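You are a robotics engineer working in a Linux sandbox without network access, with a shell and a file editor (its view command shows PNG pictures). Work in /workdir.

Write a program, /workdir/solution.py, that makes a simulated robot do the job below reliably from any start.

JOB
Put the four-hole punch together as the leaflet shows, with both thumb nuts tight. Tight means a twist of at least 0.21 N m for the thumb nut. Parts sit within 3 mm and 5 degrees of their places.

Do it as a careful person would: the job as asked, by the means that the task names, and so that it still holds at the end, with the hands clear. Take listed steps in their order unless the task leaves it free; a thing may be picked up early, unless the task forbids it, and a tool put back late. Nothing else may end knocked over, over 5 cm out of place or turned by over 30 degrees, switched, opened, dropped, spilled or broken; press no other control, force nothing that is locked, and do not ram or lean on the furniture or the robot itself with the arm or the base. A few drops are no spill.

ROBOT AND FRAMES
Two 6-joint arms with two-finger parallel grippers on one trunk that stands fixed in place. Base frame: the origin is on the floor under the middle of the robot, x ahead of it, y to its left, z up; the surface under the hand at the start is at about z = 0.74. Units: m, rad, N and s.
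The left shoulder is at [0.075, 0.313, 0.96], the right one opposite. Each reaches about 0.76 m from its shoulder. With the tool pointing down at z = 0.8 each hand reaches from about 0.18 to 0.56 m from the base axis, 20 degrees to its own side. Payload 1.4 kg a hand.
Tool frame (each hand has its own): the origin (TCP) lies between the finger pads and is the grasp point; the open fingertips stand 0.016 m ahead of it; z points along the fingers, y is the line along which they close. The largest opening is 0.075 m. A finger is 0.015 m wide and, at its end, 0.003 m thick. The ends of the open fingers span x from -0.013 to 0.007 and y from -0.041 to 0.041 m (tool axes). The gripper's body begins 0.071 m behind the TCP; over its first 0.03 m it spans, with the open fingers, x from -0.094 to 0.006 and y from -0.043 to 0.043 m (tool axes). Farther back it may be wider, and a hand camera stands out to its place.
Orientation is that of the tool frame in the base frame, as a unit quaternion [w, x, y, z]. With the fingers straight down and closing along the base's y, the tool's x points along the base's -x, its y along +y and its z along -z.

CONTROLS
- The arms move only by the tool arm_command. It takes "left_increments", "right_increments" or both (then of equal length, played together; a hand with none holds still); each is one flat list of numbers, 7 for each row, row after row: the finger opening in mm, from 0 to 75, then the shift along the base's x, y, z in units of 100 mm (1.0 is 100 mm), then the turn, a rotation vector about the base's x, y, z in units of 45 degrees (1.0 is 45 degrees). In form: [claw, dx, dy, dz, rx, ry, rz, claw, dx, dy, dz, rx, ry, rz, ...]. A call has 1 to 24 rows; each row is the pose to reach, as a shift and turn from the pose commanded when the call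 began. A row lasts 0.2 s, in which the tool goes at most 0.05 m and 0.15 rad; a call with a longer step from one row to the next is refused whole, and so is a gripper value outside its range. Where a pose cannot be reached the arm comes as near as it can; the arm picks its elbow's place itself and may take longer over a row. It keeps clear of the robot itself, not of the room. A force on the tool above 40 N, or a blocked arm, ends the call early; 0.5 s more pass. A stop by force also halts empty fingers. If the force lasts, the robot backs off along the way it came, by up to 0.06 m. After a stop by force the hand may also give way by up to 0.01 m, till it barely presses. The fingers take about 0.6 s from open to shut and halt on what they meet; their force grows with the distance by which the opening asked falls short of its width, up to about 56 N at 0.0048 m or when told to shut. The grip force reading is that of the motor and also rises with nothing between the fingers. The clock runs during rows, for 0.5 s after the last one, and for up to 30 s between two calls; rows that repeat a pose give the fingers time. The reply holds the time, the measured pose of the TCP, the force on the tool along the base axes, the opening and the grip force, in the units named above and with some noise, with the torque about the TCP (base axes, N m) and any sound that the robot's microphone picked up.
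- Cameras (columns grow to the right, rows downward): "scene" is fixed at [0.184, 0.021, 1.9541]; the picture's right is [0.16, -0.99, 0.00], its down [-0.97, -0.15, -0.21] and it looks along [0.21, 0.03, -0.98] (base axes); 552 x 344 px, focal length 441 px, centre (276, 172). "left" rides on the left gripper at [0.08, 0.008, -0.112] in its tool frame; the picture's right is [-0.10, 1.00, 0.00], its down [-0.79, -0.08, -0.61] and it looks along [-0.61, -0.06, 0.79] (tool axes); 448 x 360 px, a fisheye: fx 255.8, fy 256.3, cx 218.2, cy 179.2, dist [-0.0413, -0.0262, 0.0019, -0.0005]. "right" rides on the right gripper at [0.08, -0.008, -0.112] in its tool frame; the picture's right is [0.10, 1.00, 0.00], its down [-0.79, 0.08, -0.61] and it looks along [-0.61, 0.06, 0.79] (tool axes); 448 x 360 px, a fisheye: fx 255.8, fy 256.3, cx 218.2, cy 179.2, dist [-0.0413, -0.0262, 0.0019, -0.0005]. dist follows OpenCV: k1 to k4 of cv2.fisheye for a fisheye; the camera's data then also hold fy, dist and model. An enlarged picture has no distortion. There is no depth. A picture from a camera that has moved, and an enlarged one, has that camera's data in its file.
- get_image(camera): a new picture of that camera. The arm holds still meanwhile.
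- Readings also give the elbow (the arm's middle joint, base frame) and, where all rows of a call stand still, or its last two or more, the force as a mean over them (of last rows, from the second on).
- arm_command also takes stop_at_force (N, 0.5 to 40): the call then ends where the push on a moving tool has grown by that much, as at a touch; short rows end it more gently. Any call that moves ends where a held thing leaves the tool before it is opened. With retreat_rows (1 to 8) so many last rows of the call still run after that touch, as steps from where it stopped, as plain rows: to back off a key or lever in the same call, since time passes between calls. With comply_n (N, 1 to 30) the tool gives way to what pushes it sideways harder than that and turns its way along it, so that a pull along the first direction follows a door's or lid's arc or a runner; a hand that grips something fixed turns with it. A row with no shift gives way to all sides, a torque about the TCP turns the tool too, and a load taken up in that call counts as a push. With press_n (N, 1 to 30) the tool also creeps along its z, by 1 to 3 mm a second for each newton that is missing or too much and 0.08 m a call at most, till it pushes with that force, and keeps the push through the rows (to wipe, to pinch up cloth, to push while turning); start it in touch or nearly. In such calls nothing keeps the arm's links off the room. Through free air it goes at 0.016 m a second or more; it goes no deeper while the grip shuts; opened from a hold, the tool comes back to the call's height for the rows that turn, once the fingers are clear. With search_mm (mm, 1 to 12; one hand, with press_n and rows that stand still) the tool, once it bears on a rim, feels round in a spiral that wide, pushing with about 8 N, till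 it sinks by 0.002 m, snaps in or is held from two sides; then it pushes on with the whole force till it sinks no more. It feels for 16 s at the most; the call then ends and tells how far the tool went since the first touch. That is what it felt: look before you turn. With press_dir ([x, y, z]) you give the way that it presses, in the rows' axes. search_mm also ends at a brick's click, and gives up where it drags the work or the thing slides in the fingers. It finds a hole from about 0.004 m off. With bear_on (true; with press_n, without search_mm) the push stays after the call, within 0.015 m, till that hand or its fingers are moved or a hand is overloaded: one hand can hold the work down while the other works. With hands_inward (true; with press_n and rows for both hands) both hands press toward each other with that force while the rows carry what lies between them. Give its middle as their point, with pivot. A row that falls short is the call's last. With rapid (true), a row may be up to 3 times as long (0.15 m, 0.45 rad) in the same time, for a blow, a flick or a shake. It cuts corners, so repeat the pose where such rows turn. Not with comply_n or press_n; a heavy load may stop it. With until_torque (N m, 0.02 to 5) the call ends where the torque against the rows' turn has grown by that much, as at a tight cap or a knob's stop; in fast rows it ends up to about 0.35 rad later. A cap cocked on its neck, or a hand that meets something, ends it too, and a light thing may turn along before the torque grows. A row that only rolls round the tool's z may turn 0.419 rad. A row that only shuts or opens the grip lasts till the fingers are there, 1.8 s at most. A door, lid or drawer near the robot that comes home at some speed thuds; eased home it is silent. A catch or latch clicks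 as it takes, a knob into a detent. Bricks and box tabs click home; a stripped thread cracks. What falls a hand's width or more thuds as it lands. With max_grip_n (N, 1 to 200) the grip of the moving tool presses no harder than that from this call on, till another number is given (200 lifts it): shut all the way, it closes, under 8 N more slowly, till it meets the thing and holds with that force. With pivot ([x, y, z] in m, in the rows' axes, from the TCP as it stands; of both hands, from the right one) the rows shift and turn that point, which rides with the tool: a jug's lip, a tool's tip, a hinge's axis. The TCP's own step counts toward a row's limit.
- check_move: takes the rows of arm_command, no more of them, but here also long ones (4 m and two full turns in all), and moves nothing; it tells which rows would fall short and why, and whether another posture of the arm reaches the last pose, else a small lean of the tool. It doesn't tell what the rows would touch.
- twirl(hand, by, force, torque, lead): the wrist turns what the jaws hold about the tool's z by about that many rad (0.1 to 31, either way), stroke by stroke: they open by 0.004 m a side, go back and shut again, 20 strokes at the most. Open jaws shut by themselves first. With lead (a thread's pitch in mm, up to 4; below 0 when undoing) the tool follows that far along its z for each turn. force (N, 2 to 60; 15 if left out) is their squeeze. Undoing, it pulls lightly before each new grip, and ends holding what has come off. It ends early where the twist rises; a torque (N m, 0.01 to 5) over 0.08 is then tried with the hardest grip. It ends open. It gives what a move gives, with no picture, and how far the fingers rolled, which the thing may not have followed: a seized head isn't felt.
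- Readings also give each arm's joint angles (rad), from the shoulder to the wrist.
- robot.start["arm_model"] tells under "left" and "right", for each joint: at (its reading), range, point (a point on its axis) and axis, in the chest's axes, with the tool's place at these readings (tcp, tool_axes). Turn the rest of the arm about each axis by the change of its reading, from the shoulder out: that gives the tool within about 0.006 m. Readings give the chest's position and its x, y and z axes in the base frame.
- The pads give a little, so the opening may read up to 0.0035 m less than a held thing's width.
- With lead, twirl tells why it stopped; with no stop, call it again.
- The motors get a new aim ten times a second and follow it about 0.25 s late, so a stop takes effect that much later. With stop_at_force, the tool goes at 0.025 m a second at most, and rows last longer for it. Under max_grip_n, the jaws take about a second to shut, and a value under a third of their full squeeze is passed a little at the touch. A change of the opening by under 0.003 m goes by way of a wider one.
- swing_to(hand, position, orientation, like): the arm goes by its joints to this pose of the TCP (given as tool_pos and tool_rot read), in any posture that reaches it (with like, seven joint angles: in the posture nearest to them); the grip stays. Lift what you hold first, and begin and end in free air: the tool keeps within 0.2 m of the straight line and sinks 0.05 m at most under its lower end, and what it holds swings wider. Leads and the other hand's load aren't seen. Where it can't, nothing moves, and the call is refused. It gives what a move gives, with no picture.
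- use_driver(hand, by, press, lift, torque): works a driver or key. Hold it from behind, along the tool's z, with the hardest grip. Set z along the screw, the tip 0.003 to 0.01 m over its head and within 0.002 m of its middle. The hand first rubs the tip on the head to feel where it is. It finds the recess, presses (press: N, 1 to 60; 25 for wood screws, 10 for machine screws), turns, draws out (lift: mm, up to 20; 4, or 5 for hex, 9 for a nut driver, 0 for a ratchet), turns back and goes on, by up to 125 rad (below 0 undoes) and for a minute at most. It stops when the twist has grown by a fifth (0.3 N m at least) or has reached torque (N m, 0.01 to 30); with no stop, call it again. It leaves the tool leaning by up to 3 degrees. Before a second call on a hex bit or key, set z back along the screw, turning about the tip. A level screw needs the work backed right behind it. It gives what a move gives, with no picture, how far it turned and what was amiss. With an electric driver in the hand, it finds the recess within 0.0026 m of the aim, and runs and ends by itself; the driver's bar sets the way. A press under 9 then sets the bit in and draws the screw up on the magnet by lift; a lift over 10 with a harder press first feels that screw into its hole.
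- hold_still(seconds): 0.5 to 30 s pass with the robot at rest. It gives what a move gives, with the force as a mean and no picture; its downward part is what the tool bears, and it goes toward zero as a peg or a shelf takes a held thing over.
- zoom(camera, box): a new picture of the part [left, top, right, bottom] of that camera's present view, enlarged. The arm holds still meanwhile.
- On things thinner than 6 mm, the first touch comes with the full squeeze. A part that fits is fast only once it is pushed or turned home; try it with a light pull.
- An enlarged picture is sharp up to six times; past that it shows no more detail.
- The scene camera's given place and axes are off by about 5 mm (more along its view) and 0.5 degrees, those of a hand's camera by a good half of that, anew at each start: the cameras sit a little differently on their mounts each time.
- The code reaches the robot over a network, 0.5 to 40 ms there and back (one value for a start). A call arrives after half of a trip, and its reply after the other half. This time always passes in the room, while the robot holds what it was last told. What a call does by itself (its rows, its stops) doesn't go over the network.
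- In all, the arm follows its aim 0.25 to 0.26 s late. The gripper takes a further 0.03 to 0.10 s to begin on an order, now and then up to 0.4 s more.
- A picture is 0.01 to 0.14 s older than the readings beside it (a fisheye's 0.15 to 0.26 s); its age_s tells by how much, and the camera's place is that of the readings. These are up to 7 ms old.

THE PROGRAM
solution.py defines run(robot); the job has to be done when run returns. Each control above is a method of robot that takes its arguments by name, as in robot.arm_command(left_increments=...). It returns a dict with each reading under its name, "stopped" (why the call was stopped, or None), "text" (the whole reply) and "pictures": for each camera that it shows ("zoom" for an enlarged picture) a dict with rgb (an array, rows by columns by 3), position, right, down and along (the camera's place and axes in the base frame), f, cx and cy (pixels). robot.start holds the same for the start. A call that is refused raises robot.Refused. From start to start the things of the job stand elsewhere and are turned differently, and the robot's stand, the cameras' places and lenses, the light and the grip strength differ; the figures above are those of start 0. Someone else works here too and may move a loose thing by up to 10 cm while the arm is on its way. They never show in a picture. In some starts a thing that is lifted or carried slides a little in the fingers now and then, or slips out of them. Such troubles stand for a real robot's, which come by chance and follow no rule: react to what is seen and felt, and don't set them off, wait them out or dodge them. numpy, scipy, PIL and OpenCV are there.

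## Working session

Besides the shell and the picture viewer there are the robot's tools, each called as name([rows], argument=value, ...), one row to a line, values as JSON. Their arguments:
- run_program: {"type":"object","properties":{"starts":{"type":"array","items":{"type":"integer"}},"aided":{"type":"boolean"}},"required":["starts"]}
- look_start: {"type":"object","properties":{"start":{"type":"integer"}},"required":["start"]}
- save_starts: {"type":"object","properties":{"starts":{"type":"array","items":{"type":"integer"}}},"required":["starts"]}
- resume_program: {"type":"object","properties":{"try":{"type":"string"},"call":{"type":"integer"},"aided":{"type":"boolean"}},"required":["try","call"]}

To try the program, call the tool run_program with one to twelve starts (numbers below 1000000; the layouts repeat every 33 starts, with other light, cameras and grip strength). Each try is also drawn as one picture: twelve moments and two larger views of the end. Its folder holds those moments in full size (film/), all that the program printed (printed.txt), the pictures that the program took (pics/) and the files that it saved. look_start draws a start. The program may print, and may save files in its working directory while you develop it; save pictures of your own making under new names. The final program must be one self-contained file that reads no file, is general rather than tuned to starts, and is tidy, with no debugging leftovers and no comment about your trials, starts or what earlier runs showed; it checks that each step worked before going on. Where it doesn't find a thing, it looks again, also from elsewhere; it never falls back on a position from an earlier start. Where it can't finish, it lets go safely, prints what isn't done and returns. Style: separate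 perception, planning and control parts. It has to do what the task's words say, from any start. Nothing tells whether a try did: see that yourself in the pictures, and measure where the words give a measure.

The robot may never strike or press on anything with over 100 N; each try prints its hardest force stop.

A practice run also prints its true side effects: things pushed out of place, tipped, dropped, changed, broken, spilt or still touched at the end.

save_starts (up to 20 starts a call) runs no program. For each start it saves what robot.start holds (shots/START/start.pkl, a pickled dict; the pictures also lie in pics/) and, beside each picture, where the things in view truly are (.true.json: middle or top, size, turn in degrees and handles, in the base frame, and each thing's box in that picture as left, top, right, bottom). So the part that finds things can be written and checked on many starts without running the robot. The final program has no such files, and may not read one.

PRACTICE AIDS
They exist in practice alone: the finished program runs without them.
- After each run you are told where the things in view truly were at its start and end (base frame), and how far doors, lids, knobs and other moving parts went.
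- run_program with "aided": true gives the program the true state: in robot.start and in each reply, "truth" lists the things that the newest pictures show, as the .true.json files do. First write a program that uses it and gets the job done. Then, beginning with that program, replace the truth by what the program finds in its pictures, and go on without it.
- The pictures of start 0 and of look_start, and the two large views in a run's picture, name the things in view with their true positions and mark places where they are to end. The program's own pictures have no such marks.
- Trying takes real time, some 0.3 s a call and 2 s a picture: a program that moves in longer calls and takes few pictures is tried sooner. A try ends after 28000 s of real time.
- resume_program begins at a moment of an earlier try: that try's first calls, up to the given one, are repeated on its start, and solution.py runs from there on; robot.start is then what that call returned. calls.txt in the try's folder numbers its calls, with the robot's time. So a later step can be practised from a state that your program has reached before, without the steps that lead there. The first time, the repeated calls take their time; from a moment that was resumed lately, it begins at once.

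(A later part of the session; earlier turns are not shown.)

```bash
cd /workdir; cat src/g_arm.py src/h_scene.py
```

```text
from f_plan import *  #DBG


# =============================================================================
# Control: one arm
# =============================================================================

class Setback(Exception):
    """Something went wrong that another try may put right."""


class Stopped(Setback):
    """The robot ended a move early."""


def picture_pose(picture):
    """The pose of a picture's camera as the robot gives it."""
    left, _, right = np.linalg.svd(np.array([picture["right"], picture["down"], picture["along"]], float).T)
    return pose(left @ right, picture["position"])


class Arm:
    """Moves one arm by true poses, and takes pictures with its camera."""

    ROW_SHIFT, ROW_TURN, ROWS = 45 * MM, 0.13, 24
    DITHER = np.array([0.6, 0.7, -0.8, 1.0, 0.8, 0.8])
    FULL_GRIP = 200
    SLACK = np.array([0.0055, 0.0065, 0.0065, 0.008, 0.008, 0.006])
    STIFFNESS = np.array([80.0, 80.0, 80.0, 10.0, 10.0, 10.0])

    def __init__(self, robot, side):
        self.robot, self.side = robot, side
        self.reply = robot.start
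        self.lens = robot.start["pictures"][side]
        self.kinematics = Kinematics(robot.start["arm_model"][side], robot.start["chest position"])
        self.given_mount = inverse(self.read) @ picture_pose(self.lens)
        self.model = ArmModel(self.kinematics, self.given_mount)
        self.outward = np.sign(self.kinematics.shoulder[1])
        self.rest = pose(tool_rotation(1.45 * self.outward, 0), [0.1, 0.6 * self.outward, 1.0])
        self.aim, self.goal, self.grip = self.read, self.tool, OPEN
        self.burden, self.trim, self.adrift = 0.0, np.zeros(6), False

    def reading(self, name):
        return self.reply[f"{self.side}_{name}"]

    @property
    def read(self):
        rotation = Rotation.from_quat(self.reading("tool_rot"), scalar_first=True)
        return pose(rotation.as_matrix(), self.reading("tool_pos"))

    @property
    def tool(self):
        return self.model.true(self.read)

    @property
    def opening(self):
        return self.reading("gripper_width")

    # -- moving ---------------------------------------------------------------

    def aims(self, tools, push=np.zeros(3), extra=0.0):
        """What to command so that the soft joints stand at true tool poses and exert a push.

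        The extra is added to the joints' angles.
        """
        postures = self.model.posture(tools)
        torques = self.kinematics.jacobian(postures)[..., 3:] @ (push + self.burden * UP)[..., None]
        postures = postures + torques[..., 0] / self.STIFFNESS + self.trim + extra
        return self.kinematics.forward(self.kinematics.allowed(postures))

    def call(self, control, **arguments):
        try:
            self.reply = control(**arguments)
        except self.robot.Refused as refusal:
            raise Setback(f"the {self.side} arm's move was refused: {refusal}") from refusal
        short = "out of reach" in self.reply["text"]
        if short or self.reply["stopped"]:
            self.aim, self.goal, self.adrift = self.read, self.tool, self.adrift or short
            raise Stopped(f"the {self.side} arm was stopped: {self.reply['stopped'] or 'a pose is out of reach'}")

    def play(self, aims, goal, grip=None, **options):
        """Run rows through aims that lead to a true pose."""
        self.grip = self.grip if grip is None else grip
        for first in range(0, len(aims), self.ROWS):
            chunk = np.asarray(aims[first:first + self.ROWS])
            twists = twist_between(self.aim, chunk)
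            rows = np.c_[np.full(len(chunk), self.grip / MM), twists[:, 3:] * 10, twists[:, :3] * 4 / np.pi]
            self.call(self.robot.arm_command, **{f"{self.side}_increments": rows.ravel().tolist()}, **options)
            self.aim = chunk[-1]
        self.goal = goal

    def swing(self, goal):
        """Go by the joints to a true pose; this also tells the robot afresh where the aim is."""
        aim = self.aims(goal)
        quaternion = Rotation.from_matrix(aim[:3, :3]).as_quat(scalar_first=True)
        self.call(self.robot.swing_to, hand=self.side, position=aim[:3, 3].tolist(), orientation=quaternion.tolist(),
                  like=self.kinematics.readings(self.kinematics.backward(aim)).tolist())
        self.aim, self.goal, self.adrift = aim, goal, False

    def paced(self, path, speed):
        """Rows along a dense path of aims that start and end gently."""
        path = np.concatenate([self.aim[None], path])
        twists = twist_between(path[:-1], path[1:])
        step = min(self.ROW_SHIFT, 0.2 * speed)
        cost = np.maximum(np.linalg.norm(twists[:, 3:], axis=1) / step,
                          np.linalg.norm(twists[:, :3], axis=1) / self.ROW_TURN)
        way = np.r_[0, np.cumsum(cost + 1e-9)]
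        pace = np.ones(int(np.ceil(way[-1])) + 1)
        pace[[0, -1]] = 0.5
        marks = np.cumsum(pace) / pace.sum() * way[-1]
        index = np.clip(np.searchsorted(way, marks) - 1, 0, len(twists) - 1)
        part = (marks - way[index]) / (way[index + 1] - way[index])
        return twisted(path[index], twists[index] * part[:, None])

    def follow(self, path, speed=0.15, grip=None, settle=False, press=0.0, **options):
        """Move along a dense path of true poses, pressing down with a force, and come to rest.

        To settle, every joint is rocked ever less about its aim, so that friction leaves it there.
        """
        rocking = 0.015 * np.repeat((-1.0) ** np.arange(8) * np.linspace(1, 0.25, 8), 2) if settle else [0.0]
        rest = self.aims(path[-1], -press * UP, np.outer(np.r_[rocking, 0.0], self.DITHER))
        self.play(np.concatenate([self.paced(self.aims(path, -press * UP), speed), rest]), path[-1], grip, **options)

    def glide(self, goal, speed=0.08, **options):
        """Move straight to a true pose."""
        self.follow(line(self.goal, goal), speed, **options)

    def rise(self, height, speed=0.08, **options):
        self.glide(raised(self.goal, height), speed, **options)

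    def trace(self, tools, pushes=np.zeros(3), **options):
        """Go through true poses, one in each row, aiming ahead by what the joints' friction keeps back."""
        postures = self.kinematics.allowed(self.model.posture(np.concatenate([self.goal[None], tools])))
        lead = self.SLACK * np.clip(np.gradient(postures, axis=0)[1:] / 5e-4, -1, 1)
        aims = self.aims(tools, pushes, lead)
        self.play(np.concatenate([aims, aims[-1:]]), tools[-1], **options)

    def land(self, goal, speed=0.04, press=0.0):
        """Move straight and closely to a true pose nearby, ending with a push."""
        twist = twist_between(self.goal, goal)
        rows = 2 + int(max(np.linalg.norm(twist[3:]) / (0.2 * speed), np.linalg.norm(twist[:3]) / 0.05))
        parts = np.arange(1, rows + 1)[:, None] / rows
        self.trace(twisted(self.goal, parts * twist), -press * parts ** 3 * UP)

    def travel(self, goal, relief, load=None, **options):
        """Go over everything on the table to a true pose; the load is a part at its pose in the tool frame."""
        points = [Gripper.finger_skin(OPEN), Gripper.body_skin(self.model.mount)]
        if load:
            points.append(carry(load.place, load.shape.skin))
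        path = route(self.model, relief, self.goal, goal, np.vstack(points))
        self.follow(path, 0.17 if load else 0.22, **options)
        lag = self.kinematics.backward(self.aim) - self.kinematics.backward(self.read)
        if self.adrift or np.abs(lag).max() > 0.12:
            log('DESYNC', twist_between(self.aim, self.read) * 1e3, self.kinematics.backward(self.aim), self.kinematics.backward(self.read))  #DBG
            self.swing(goal)

    def park(self, relief):
        if np.linalg.norm(self.goal[:3, 3] - self.rest[:3, 3]) > 0.08:
            self.travel(self.rest, relief)

    def pause(self, seconds=0.5):
        self.reply = self.robot.hold_still(seconds=seconds)

    def set_grip(self, grip, **options):
        self.play([self.aim], self.goal, grip, **options)

    def balance(self):
        """Make up for what a load still draws the settled joints off their aim."""
        miss = self.kinematics.allowed(self.model.posture(self.goal)) - self.kinematics.backward(self.read)
        log('balance', miss * 1e3, 'weight', self.burden + miss[1:4] * self.STIFFNESS[1:4] / self.kinematics.jacobian(self.model.posture(self.goal))[1:4, 5])  #DBG
        self.trim = self.trim + miss.clip(-0.05, 0.05)

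    def feel(self, touch, pivot, radius, press, drag, swing=0.0, rows=47):
        """Rub a held part on its seat in a widening spiral, so that it drops in.

        The tool pose of the first touch is given; the part also swings about the upright through the pivot.
        The push leans ahead by the drag that the rubbing is expected to meet.
        """
        row = np.arange(rows)
        size = np.clip(np.minimum((row + 1) / (rows - 4), (rows - 2 - row) / 3), 0, 1)
        shifts = radius * size[:, None] * about(2, row * 2 * np.pi / 9)[..., 0]
        turns = shift(pivot) @ pose(about(2, swing * size * np.sin(row * 2 * np.pi / 5.6))) @ shift(-pivot)
        drags = drag * unit(np.gradient(shifts, axis=0)) * (size > 0)[:, None]
        self.trace(shift(shifts) @ turns @ touch, drags - press * UP)

    def wiggle(self, goal, size, press, rows=0):
        """Move slowly down to a true pose, to and fro in ever new directions, so that a sliding part doesn't catch."""
        twist = twist_between(self.goal, goal)
        rows = max(rows, 4 + int(np.linalg.norm(twist[3:]) / (1.3 * MM)))
        row = np.arange(1, rows + 1)
        sizes = size * np.sin(row * 2 * np.pi / 5) * (row < rows - 1)
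        shifts = sizes[:, None] * about(2, 0.15 * row - goal[2, 3] / (6 * MM))[..., 0]
        parts = np.minimum(row * 1.3 * MM / np.linalg.norm(twist[3:]), 1)
        self.trace(shift(shifts) @ twisted(self.goal, parts[:, None] * twist), -press * UP)

    def release(self, opening):
        """Take all strain off the joints where they stand, and open the fingers."""
        self.burden, self.trim = 0.0, np.zeros(6)
        self.glide(self.tool, 0.05)
        self.set_grip(opening, max_grip_n=self.FULL_GRIP)

    # -- looking --------------------------------------------------------------

    def zoom(self, box):
        return self.robot.zoom(camera=self.side, box=[float(edge) for edge in box])["pictures"]["zoom"]

    def shoot(self, boxes):
        pictures = [self.zoom(box) for box in boxes]
        read = picture_pose(pictures[-1]) @ inverse(self.given_mount)
        if np.abs(self.kinematics.backward(self.aim) - self.kinematics.backward(read) - self.trim).max() > 0.03: log('LAG', (self.kinematics.backward(self.aim) - self.kinematics.backward(read)) * 1e3, 'elbow %.2f' % self.kinematics.backward(self.aim)[2])  #DBG
        return Shot(self.model, self.kinematics.backward(read), self.opening, pictures)

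    def box_around(self, point, width):
        """The square of the fisheye picture that takes in so wide a field around a point."""
        x, y, z = carry(inverse(self.tool @ self.model.mount), point)
        angle = min(np.arctan2(np.hypot(x, y), z), 1.2)
        bent = angle * np.polyval(np.r_[self.lens["dist"][::-1], 1], angle ** 2)
        middle = np.array([self.lens["cx"], self.lens["cy"]]) + self.lens["f"] * bent * unit(np.array([x, y]))
        size = np.array(np.shape(self.lens["rgb"])[1::-1])
        half = np.clip(self.lens["f"] * np.arctan2(width / 2, np.linalg.norm([x, y, z])), 38, 140)
        middle = np.clip(middle, half, size - half)
        return np.r_[middle - half, middle + half]

    def look(self, point, width):
        return self.shoot([self.box_around(point, width)])

    def pose_at(self, bearing, radius, height, yaw, pitch):
        """A tool pose given from the shoulder, with angles counted toward the arm's own side."""
        x, y, _ = self.kinematics.shoulder + radius * about(2, self.outward * bearing)[:, 0]
        return pose(tool_rotation(self.outward * (bearing + yaw), pitch), [x, y, height])
from g_arm import *  #DBG


# =============================================================================
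# The job: what lies where
# =============================================================================

class Unfinished(Exception):
    """The job can't be carried on."""


class Scene:
    """Keeps track of the things on the table by looking at them with the hands' cameras."""

    # Bearing, radius, height, yaw and pitch of the poses from which an arm surveys its half of the table.
    VIEWPOINTS = ((0.9, 0.24, 0.9, -1.2, 0.2), (0.7, 0.24, 0.94, -0.6, 0.1), (0.5, 0.4, 0.94, -1.2, -0.1),
                  (0.5, 0.48, 0.9, -1.2, 0.3), (0.3, 0.52, 0.94, -0.6, 0.5), (0.3, 0.48, 0.94, 1.2, 0.5),
                  (0.3, 0.36, 0.94, 0.9, 0.1), (-0.2, 0.36, 0.9, 1.2, 0.2), (-0.2, 0.52, 0.94, 0.3, 0.5),
                  (-0.2, 0.44, 0.94, -1.2, 0.1), (-0.5, 0.48, 0.94, -0.9, 0.4), (-0.8, 0.32, 0.98, 0.9, -0.1))
    TILES = ((30, 30, 230, 230), (206, 30, 406, 230))

    def __init__(self, arms):
        self.arms = arms
        self.things = [Thing(TRUNK, on_table(0, 0, 0))]
        self.bare = None
        self.vacated = []
        self.remarks = []

    def all(self, *kinds):
        return [thing for thing in self.things if thing.kind in kinds]

    def besides(self, *things):
        return [thing for thing in self.things if thing not in things]

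    @property
    def base(self):
        return self.all(BASE)[0]

    @property
    def punch(self):
        return [self.base] + [thing for thing in self.things if thing.seated]

    def doubts(self, thing):
        """How often a part has been missed at a thing's place."""
        return sum(np.linalg.norm((point - thing.middle)[:2]) < 12 * MM for point in self.vacated)

    def chances(self):
        """How likely a part is at each place: on the table top and a little more, and less where one was missed."""
        chart = Chart(2 * MM)
        chances = np.float32(cv2.dilate(np.uint8(self.bare), chart.disc(10 * MM)))
        for point in self.vacated:
            chances *= 1 - 0.55 * cv2.circle(0 * chances, chart.pixels(point).astype(int).tolist(), 7, 1, -1)
        return chances * (chances > 0.05)

    def first_shots(self, arm):
        """Survey an arm's half of the table, and find its camera's mount and its wrist's offsets."""
        shots, mounted = [], False
        for viewpoint in self.VIEWPOINTS:
            arm.swing(arm.pose_at(*viewpoint))
            if not mounted:
                arm.set_grip(55 * MM)
                arm.pause()
                mounted = fit_mount(arm.look(arm.tool[:3, 3], 90 * MM))
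                arm.set_grip(OPEN)
            arm.pause()
            shots.append(arm.shoot(self.TILES))
        arm.swing(arm.rest)
        arm.model.table = table_colour(views_of(shots))
        align_wrist(arm.model, shots)
        return shots

    def survey(self):
        """Find everything, and the arms' errors with it."""
        for arm in self.arms:
            arm.swing(arm.rest)
        shots = [shot for arm in self.arms for shot in self.first_shots(arm)]
        models = [arm.model for arm in self.arms]
        self.things += find_coloured_bars(models, shots, self.things)
        if not self.all(BASE):
            raise Unfinished("the base isn't seen")
        self.bare = bare_table(shots)
        self.things += filter(None, [find_leaflet(shots, self.things)])
        self.things += filter(None, [find_bar(shots, GUIDE, self.things, self.bare, heights=[0])])
        calibrate(models, sight(shots, self.all(*BARS), 6 * MM))
        self.things += find_racks(shots, self.things)
        self.things += find_small_parts(shots, self.things, self.missing(), self.chances())
        for t in self.things: log('thing', t.kind.name, t.middle * 1e3, 'yaw %.0f tilt %.0f' % (np.degrees(yaw_of(t.place)), np.degrees(t.tilt)))  #DBG
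        for a in self.arms: log('errors', a.model.errors * 1e3)  #DBG

    def clear_for(self, model):
        """Take the other arm out of the way of the one with this model, and return the latter."""
        arm, other = self.arms if self.arms[0].model is model else self.arms[::-1]
        other.park(Relief(self.things))
        return arm

    def look_round(self, arm):
        """Survey an arm's half of the table again."""
        shots = []
        self.clear_for(arm.model)
        arm.travel(arm.pose_at(*self.VIEWPOINTS[0]), Relief(self.things), grip=OPEN)
        for viewpoint in self.VIEWPOINTS:
            arm.swing(arm.pose_at(*viewpoint))
            arm.pause()
            shots.append(arm.shoot(self.TILES))
        return shots

    def missing(self):
        """How many of each kind of part are not accounted for."""
        counts = {kind: kind.count - len(self.all(kind)) for kind in BARS + SMALL_PARTS}
        return {kind: count for kind, count in counts.items() if count}

    def arms_nearest(self, thing):
        return sorted(self.arms, key=lambda arm: -arm.outward * thing.middle[1])

    def search(self, kind, gone):
        """Forget the parts that have gone, and look for all that are missing until those of a kind turn up."""
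        gone, shots = [thing for thing in gone if thing in self.things], []
        self.vacated += [thing.middle for thing in gone]
        kinds = {kind} | {thing.kind for thing in gone}
        for arm in self.arms_nearest((gone or [self.base])[0]):
            shots += self.look_round(arm)
            self.things = self.besides(*gone)
            keep('search', shots, things=[(t.kind.name, t.place, t.seated) for t in self.things]); DBG['n'] += 1; before = list(self.things)  #DBG
            for bar in BARS:
                if bar in self.missing():
                    hints = [thing.place for thing in gone if thing.kind is bar]
                    self.things += filter(None, [find_bar(shots, bar, self.things, self.bare, hints=hints)])
            self.things += find_small_parts(shots, self.things, self.missing(), self.chances())
            for t in self.besides(*before): log('found', t.kind.name, t.middle * 1e3, 'tilt %.0f' % np.degrees(t.tilt), truth_near(t))  #DBG
            if not kinds & set(self.missing()):
                return

    def move_punch(self, place):
        motion = on_table(*place[:2, 3], yaw_of(place)) @ inverse(self.base.place)
        for thing in self.punch:
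            thing.place = motion @ thing.place

    def find_punch(self):
        """Look where the punch stands now."""
        punch, shots = self.punch, []
        for arm in self.arms_nearest(self.base):
            shots += self.look_round(arm)
            keep('punch', shots, things=[(t.kind.name, t.place, t.seated) for t in self.things]); DBG['n'] += 1  #DBG
            place = find_punch(shots, punch, self.besides(*punch), self.bare)
            if place is not None:
                self.move_punch(place)
                return
```

```bash
cd /workdir; cat src/i_handling.py
```

```text
from h_scene import *  #DBG


# =============================================================================
# The job: taking a part up and fitting it
# =============================================================================

@dataclass(frozen=True)
class Step:
    """A step of the leaflet: where along the base its parts go, and how high their lower faces then lie.

    A part first meets its seat at the depth above that.  If it doesn't go over the studs, its seat is
    shallow, and it first touches a face beside it: so far along and across the punch, and so high.
    """

    kind: Kind
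    spots: tuple
    level: float
    depth: float
    beside: tuple = ()

    def seat(self, base, spot):
        """A seat's pose, given the pose of the base."""
        return base @ shift([spot * MM, 0, self.level])


STEPS = (Step(DIE, HOLES, 11 * MM, 7 * MM, (13, 0, 7)),
         Step(BED, (0,), 18 * MM, 48 * MM),
         Step(COLLAR, STUDS, 28 * MM, 38 * MM),
         Step(GUIDE, (0,), 40 * MM, 26 * MM),
         Step(NUT, STUDS, 56 * MM, 10 * MM),
         Step(SPRING, HOLES, 53 * MM, 3 * MM, (11, 0, 3)),
         Step(PIN, HOLES, 42 * MM, 11 * MM, (21, 0, 14)),
         Step(HANDLE, (0,), 85 * MM, 6 * MM, (0, 7, 6)))


class Missing(Setback):
    """A part isn't where it was thought to be."""


class Misfit(Setback):
    """The punch isn't where it was thought to be, or doesn't take a part."""


class Handling:
    """One arm's dealings with one part, from taking it up to letting it go."""

    def __init__(self, scene, arm, thing):
        self.scene, self.arm, self.thing, self.kind = scene, arm, thing, thing.kind
        self.others = scene.besides(thing)
        self.relief = Relief(self.others)
        self.held = None

    @property
    def carried(self):
        """The held part where it now is."""
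        return Thing(self.kind, self.arm.tool @ self.held.place)

    @property
    def holding(self):
        return self.arm.grip == 0 and -6 * MM < self.arm.opening - self.kind.width < 1.5 * MM

    def opening_at(self, tool):
        return opening_for(self.arm.model, self.relief, tool, self.kind)

    def approach(self, tool):
        """Look at the part on the way down to a tool pose, and return that pose for where the part truly is."""
        arm, thing = self.arm, self.thing
        width = 75 * MM if self.kind.small else 0.4
        arm.travel(raised(tool, 0.1), Relief(self.scene.things), grip=OPEN)
        shots = [arm.look(thing.middle, width)]
        hover = next(height for height in np.arange(HOVER, 0.11, 0.01) if height > 0.09 or Relief(
            self.scene.things).room(arm.model, raised(tool, height)[None], OPEN)[0] > 2 * MM)
        arm.glide(raised(tool, hover), 0.12)
        shots.append(arm.look(thing.middle, width))
        keep('pre', shots, kind=self.kind.name, place=thing.place)  #DBG
        place = (small_part_closely if self.kind.small else bar_closely)(views_of(shots), thing, self.others)
        show('pre', views_of(shots), [Thing(self.kind, thing.place if place is None else place)])  #DBG
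        if place is None:
            if not self.scene.doubts(thing):
                raise Missing(f"the {self.kind.name} has gone from its place", thing)
            return tool
        motion = place @ inverse(thing.place)
        log(' delta', twist_between(thing.place, place) * 1e3, truth_near(Thing(self.kind, place)))  #DBG
        thing.place = place
        if np.linalg.norm(turn_vector(motion)) > 0.2:
            raise Setback(f"the {self.kind.name} lies differently")
        return motion @ tool

    def take(self, tool):
        """Grip the part and lift it."""
        arm = self.arm
        opening = self.opening_at(tool)
        tool = self.approach(tool)
        arm.glide(raised(tool, 25 * MM), settle=True, grip=opening)
        arm.land(tool, 0.05)
        arm.set_grip(0)
        log(' closed', arm.opening, arm.reading('gripper_force'), 'miss', twist_between(arm.tool, tool) * 1e3)  #DBG
        if not self.holding:
            raise Missing(f"the fingers missed the {self.kind.name}", self.thing)
        self.held = Thing(self.kind, inverse(arm.tool) @ self.thing.place)
        self.held.place[1, 3] -= self.held.bulk[1]
        arm.burden = self.kind.weight
        arm.rise(30 * MM)
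        self.look_in_hand()

    def rake(self, stroke):
        """Draw the part along with the shut fingertips."""
        arm = self.arm
        tool = self.approach(stroke.tool)
        arm.set_grip(0)
        arm.glide(raised(tool, 20 * MM), settle=True)
        arm.land(tool)
        arm.land(shift(stroke.way) @ tool, 0.03)
        log(' raked', stroke.way * 1e3, twist_between(arm.goal, arm.tool) * 1e3, arm.reading('wrist_force'))  #DBG
        self.thing.place = shift(40 * MM * unit(stroke.way)) @ self.thing.place
        arm.land(raised(shift(-6 * MM * unit(stroke.way)) @ arm.goal, 12 * MM))
        arm.rise(HOVER)

    def look_in_hand(self):
        """See how the part sits in the fingers."""
        if not self.holding:
            raise Setback(f"the {self.kind.name} has slipped from the fingers")
        width = 2.2 * max(self.kind.width, 0.6 * self.kind.shape.height) + 10 * MM if self.kind.small else 0.3
        shot = self.arm.look(self.carried.middle, width)
        keep('held', [shot], kind=self.kind.name, place=self.held.place)  #DBG
        fit = pose_in_hand(shot, self.held)
        log(' held', self.held.middle * 1e3, twist_between(self.held.place, fit.place) * 1e3, '%.2f' % fit.share, truth_near(Thing(self.kind, shot.tool @ fit.place)))  #DBG
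        if fit.share > 0.4:
            self.held.place = fit.place

    def tool_for(self, station):
        cost, tool = setting_down(self.arm.model, self.relief, self.held, station)
        if np.isinf(cost):
            raise Setback(f"the {self.kind.name} can't be put down as it is held")
        return tool

    def bring(self, tool):
        """Carry the part to a tool pose."""
        self.arm.travel(tool, self.relief, self.held, settle=not self.kind.small)
        if not self.kind.small:
            self.arm.balance()

    def let_go(self):
        self.thing.place, self.held = self.carried.place, None
        self.arm.release(self.opening_at(self.arm.goal))
        self.arm.rise(HOVER)

    def put_aside(self, station):
        """Set the part down on the table."""
        self.bring(raised(self.tool_for(station), 25 * MM))
        self.look_in_hand()
        tool = self.tool_for(station)
        self.arm.glide(raised(tool, 8 * MM), settle=self.kind is PIN)
        self.arm.land(raised(tool, -3 * MM), 0.025, 1.0)
        self.let_go()
        self.thing.place = min(station.place @ symmetries(self.kind),
                               key=lambda place: np.linalg.norm(twist_between(place, self.thing.place)))

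    def give_up(self):
        """Put the part on the table if it is still held, and lift the empty hand."""
        arm = self.arm
        if self.held and self.holding:
            arm.rise(max(0, TABLE + 95 * MM - self.carried.corners[:, 2].min()), 0.04)
            self.look_in_hand()
            station = Planner([arm.model], self.thing, self.others, self.scene.bare).way_out(arm.model, self.held)
            if station is None:
                raise Unfinished(f"there is no room to put the {self.kind.name} down")
            self.put_aside(station)
            return
        if self.held:
            log(' lost at', self.carried.middle * 1e3, 'from', self.thing.middle * 1e3, 'opening', arm.opening)  #DBG
            self.thing.place, self.held = resting(self.carried, self.others), None
        arm.release(min(OPEN, max(arm.grip, self.kind.width + 8 * MM)))
        arm.rise(max(0, TABLE + 0.13 - arm.goal[2, 3]))


class Checking:
    """One arm looks at the punch, and at a part that belongs on one of its seats."""

    def __init__(self, scene, arm, thing, step, spot):
        self.scene, self.arm, self.thing, self.step, self.spot = scene, arm, thing, step, spot
        self.kind = step.kind
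        self.punch = as_one([part for part in scene.punch if part is not thing])

    @property
    def seat(self):
        return self.step.seat(self.punch.place, self.spot)

    def look_at_punch(self, point, width, reach, hiding):
        """See where the punch lies from here; return the shot, or None if the punch isn't seen."""
        shot = self.arm.look(point, width)
        spread = [0.005, 0.005, 1.5 * reach, reach, reach, 0.003]
        keep('ref', [shot], kind=self.kind.name, place=self.punch.place, hiding=[(t.kind.name, t.place) for t in hiding], punch=[(t.kind.name, t.place) for t in self.scene.punch if t is not self.thing])  #DBG
        fit = locate(shot.views(), self.punch.shape, self.punch.place, spread, reach, hiding)
        show('ref', shot.views(), [Thing(self.punch.kind, fit.place)] + hiding, '%.2f' % fit.share)  #DBG
        log(' ref %.2f %.0f' % (fit.share, fit.length * 1e3), twist_between(self.seat, self.step.seat(fit.place, self.spot)) * 1e3, 'sd', np.sqrt(np.diag(np.linalg.inv(fit.information + np.diag(1 / np.square(spread))))) * 1e3)  #DBG
        if fit.share < 0.45:
            return None
        self.punch.place = fit.place
        return shot

    def view_from_here(self):
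        """The views of the seat, with their cameras placed in the punch's frame."""
        part = Thing(self.kind, self.seat)
        shot = self.look_at_punch(part.middle, 0.13 if self.kind.small else 0.4, 7 * MM, [part])
        return [view.moved(inverse(self.punch.place)) for view in shot.views()] if shot else []

    def next_lookout(self, views):
        eyes = [carry(self.punch.place, view.eye) for view in views]
        return lookout(self.arm.model, Relief(self.scene.things), self.arm.goal, Thing(self.kind, self.seat),
                       self.seat[:3, 1], eyes)

    def part_in(self, views):
        """The part as the views show it in the punch's frame, and whether it sits; None if it isn't seen."""
        seated = Thing(self.kind, self.step.seat(pose(), self.spot))
        heights = np.arange(-28 * MM if self.kind is PIN else 0, self.step.depth + 3 * MM, 2 * MM)
        fit = on_or_off_seat(views, seated, [Thing(self.punch.kind, pose())], heights)
        part = Thing(self.kind, fit.place)
        dump('done%04d' % (DBG['n'] + 1), dict(views=[(v.rgb, v.focal, v.centre, v.camera, v.masked) for v in views], kind=self.kind.name, spot=self.spot, punch=[(t.kind.name, inverse(self.scene.base.place) @ t.place) for t in self.scene.punch if t is not self.thing], truth=DBG['robot'].truth)); n = show('done', views, [part], '%.2f' % fit.share)  #DBG
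        log(' done', self.kind.name, n, len(views), '%.2f' % fit.share, twist_between(seated.place, fit.place) * 1e3, sits_like(part, seated), truth_near(Thing(self.kind, self.punch.place @ fit.place)))  #DBG
        return (part, sits_like(part, seated)) if fit.share > 0.4 else (None, False)

    def check(self, views):
        """Make sure that the part lies on its seat, by views from two sides, and from a third if in doubt."""
        part = None
        for _ in range(3):
            cost, tool = self.next_lookout(views)
            if np.isfinite(cost):
                self.arm.travel(tool, Relief(self.scene.things), grip=OPEN)
                views = views + self.view_from_here()
            if len(views) > 1:
                part, sits = self.part_in(views)
                if sits:
                    return
                if len(views) > 2:
                    break
        if not views:
            raise Misfit("the punch isn't seen")
        if part is None:
            raise Missing(f"the {self.kind.name} isn't seen on its seat", self.thing)
        self.thing.place = self.punch.place @ part.place
        raise Setback(f"the {self.kind.name} doesn't sit right")


class Fitting(Checking):
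    """Brings a held part onto its seat."""

    # For each try: by how much the aim lies farther from the camera, and the radius, push and drag of the rubbing.
    TRIES = ((0, 5 * MM, 3.0, 1.5), (2 * MM, 6 * MM, 3.5, 2.2), (-2 * MM, 4 * MM, 3.0, 0.8),
             (-3 * MM, 8 * MM, 3.5, 2.0), (3 * MM, 7 * MM, 4.5, 3.5))
    PLAY = 1.5 * MM

    def __init__(self, handling, step, spot):
        super().__init__(handling.scene, handling.arm, handling.thing, step, spot)
        self.handling = handling
        self.on_studs = not step.beside

    @property
    def clear(self):
        """The height over the seat at which the part is clear of everything."""
        return 37 * MM if self.kind is PIN else self.step.depth

    @property
    def inside(self):
        """The height over the seat below which the part has surely found its way in."""
        return self.step.depth - 8 * MM if self.on_studs else 0.6 * self.step.depth

    @property
    def sight_line(self):
        return unit(self.seat[:3, 3] - (self.arm.goal @ self.arm.model.mount)[:3, 3])

    def find_punch(self, point, width):
        """Look for the punch with the part in hand, more widely if need be."""
        hiding = [self.handling.carried]
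        if not any(self.look_at_punch(point, scale * width, scale * 7 * MM, hiding) for scale in (1, 2)):
            raise Misfit("the punch isn't seen")

    def seated_pose(self, now):
        """The part's pose on its seat that takes the least turn from a present one."""
        if not self.kind.small:
            return min(self.seat @ symmetries(self.kind), key=lambda place: np.abs(twist_between(place, now)).sum())
        flipped = now[2, 2] < 0
        upright = rotation_onto(now[:3, 2], -UP if flipped else UP) @ now[:3, :3]
        return pose(upright, self.seat[:3, 3] + flipped * self.kind.shape.height * UP)

    def tool(self):
        """The tool pose that puts the part on its seat."""
        held = self.handling.held.place
        return self.seated_pose(self.arm.goal @ held) @ inverse(held)

    def heights(self, part):
        """How far the part's two ends are above its seat, in the order of the studs."""
        ends = part.shape.middle + np.outer(STUDS, [not self.kind.small, 0, 0]) * MM
        ends = carry(inverse(self.seat) @ part.place, ends)
        return ends[ends[:, 0].argsort(), 2] - part.shape.middle[2]

    def gaps(self):
        """How far the held part's ends still are above its seat; a bar may have swung in the fingers."""
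        if not (self.kind.small and self.handling.holding):
            self.handling.look_in_hand()
        log('  gap', self.heights(self.handling.carried) * 1e3, rel(self.arm, self.tool(), self.handling.held), self.arm.reading('wrist_force'))  #DBG
        return self.heights(self.handling.carried)

    def to_one_side(self, tool, along, across):
        """A tool pose shifted along and across the punch, to the side with more room; inward if both have it."""
        ways = np.outer([-1, 1] if self.spot > 0 else [1, -1], self.seat[:3, :2] @ [along, across])
        return roomiest(self.arm.model, self.handling.relief, shift(ways) @ tool, self.handling.held)

    def arrive(self):
        """Bring the part over its seat; a bar, which would hide it, stops beside it first."""
        handling, seat = self.handling, self.seat
        hover = raised(handling.tool_for(Station(seat)), self.clear + 20 * MM)
        if self.kind.small:
            handling.bring(hover)
            return
        aside = self.to_one_side(hover, 0, 0.1)
        handling.bring(aside)
        self.find_punch(seat[:3, 3] + 0.1 * (aside - hover)[:3, 3], 0.3)
        self.arm.glide(raised(self.tool(), self.clear + 15 * MM), 0.12)

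    def line_up(self):
        self.handling.look_in_hand()
        point = self.seat[:3, 3] + self.step.depth * UP
        if self.kind.small:
            self.find_punch(point, 0.16)
        elif self.kind is not BED:
            self.look_at_punch(point, 0.3, 2 * MM, [self.handling.carried])

    def sound(self):
        """Touch the face beside the seat with the part, and put the seat where that shows it to be.

        A single picture errs mostly along its line of sight, so the seat moves partly along that.
        """
        arm, (along, across, height) = self.arm, np.multiply(self.step.beside, MM)
        touch = self.to_one_side(raised(self.tool(), height), along, across)
        above = max(self.clear, height) - height + 9 * MM
        arm.follow(np.concatenate([line(arm.goal, raised(touch, above)),
                                   line(raised(touch, above), raised(touch, 8 * MM))]), 0.08)
        for beyond in (6 * MM, 11 * MM):
            arm.land(raised(touch, -beyond), 0.025)
            misses = self.gaps() - height
            if misses.mean() > 3.5 * MM - beyond:
                break
        else:
            raise Misfit(f"the {self.kind.name} finds nothing beside its seat")
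        arm.glide(raised(touch, misses.mean() + above))
        ray = self.sight_line
        slide = (misses.mean() + self.PLAY) * ray[2] / (ray[2] ** 2 + 0.8) * ray[:2] * self.kind.small
        log('  sound', misses * 1e3, 'ray', ray * 100, 'slide', slide * 1e3)  #DBG
        lean = -np.diff(misses)[0] / np.ptp(STUDS) / MM * self.seat[:3, 1]
        motion = twisted(self.seat, np.r_[lean, slide, misses.mean()]) @ inverse(self.seat)
        self.punch.place = motion @ self.punch.place

    def below(self, height):
        """The tool pose straight under or over the present one that has the part so high over its seat."""
        tool, held = self.tool(), self.handling.held
        drift = self.handling.carried.middle - carry(tool @ held.place, held.shape.middle)
        return shift(np.r_[0.8 * drift[:2], height]) @ tool

    def sink(self):
        """Follow the part down for as long as it goes, and return the height of its upper end.

        Where it catches on the way down its studs, it is wiggled ever more widely.
        """
        top, stalls, stuck = self.gaps().max(), 0, 0
        stride = 16 * MM if self.kind.small else 9 * MM
        lowest = -9 * MM if self.kind is PIN else -3 * MM
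        while lowest + 5 * MM < top < self.step.depth - 3 * MM:
            goal = self.below(max(top - stride, lowest))
            if self.on_studs:
                self.arm.wiggle(goal, (2 + 0.8 * stuck) * MM, 0.5, 23 if stuck else 0)
            else:
                self.arm.land(goal, 0.03, 0.5)
            before, top = top, self.gaps().max()
            stuck = stuck + 1 if before - top < 3 * MM else 0
            stalls += stuck > 0
            if stuck and not (self.on_studs and 5 * MM < top < self.inside and stalls < 7 and stuck < 5):
                break
        return top

    def find_way_in(self, farther, radius, press, drag):
        """Lower the part, and rub it about if it doesn't drop in at once; True once it is in its seat."""
        arm, depth = self.arm, self.step.depth
        home = shift(farther * unit(self.sight_line * [1, 1, 0])) @ self.tool()
        arm.glide(raised(home, self.clear + 6 * MM), settle=True)
        log('  settled', rel(arm, self.tool(), self.handling.held))  #DBG
        if self.kind is PIN:
            radius *= 0.6
            arm.land(raised(home, self.clear - 7 * MM), 0.02)
            if self.gaps().max() > self.clear - 3.5 * MM:
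                return False
        arm.land(raised(home, depth - 7 * MM), 0.025, 0.5)
        top = self.sink()
        if top > self.inside:
            touch = raised(home, np.clip(top, depth - 6 * MM, depth + 6 * MM) if self.on_studs else depth)
            arm.feel(touch, self.handling.carried.middle, radius, press, drag, 0 if self.kind.small else 0.03)
            arm.land(self.below(min(top, depth + 6 * MM) - 7 * MM), 0.02, 0.5)
            top = self.sink()
        if self.kind is PIN and top < -5.5 * MM:
            raise Misfit("the pin finds no spring to rest on")
        return top < (7 * MM if self.on_studs else self.inside)

    def fit(self):
        self.arrive()
        for way in self.TRIES:
            self.line_up()
            if not self.on_studs:
                self.sound()
            if self.find_way_in(*way):
                self.handling.let_go()
                return
            self.arm.glide(self.below(self.clear + 20 * MM))
        self.arm.model.failures.append(self.tool())
        raise Misfit(f"the {self.kind.name} doesn't go into its seat")
```

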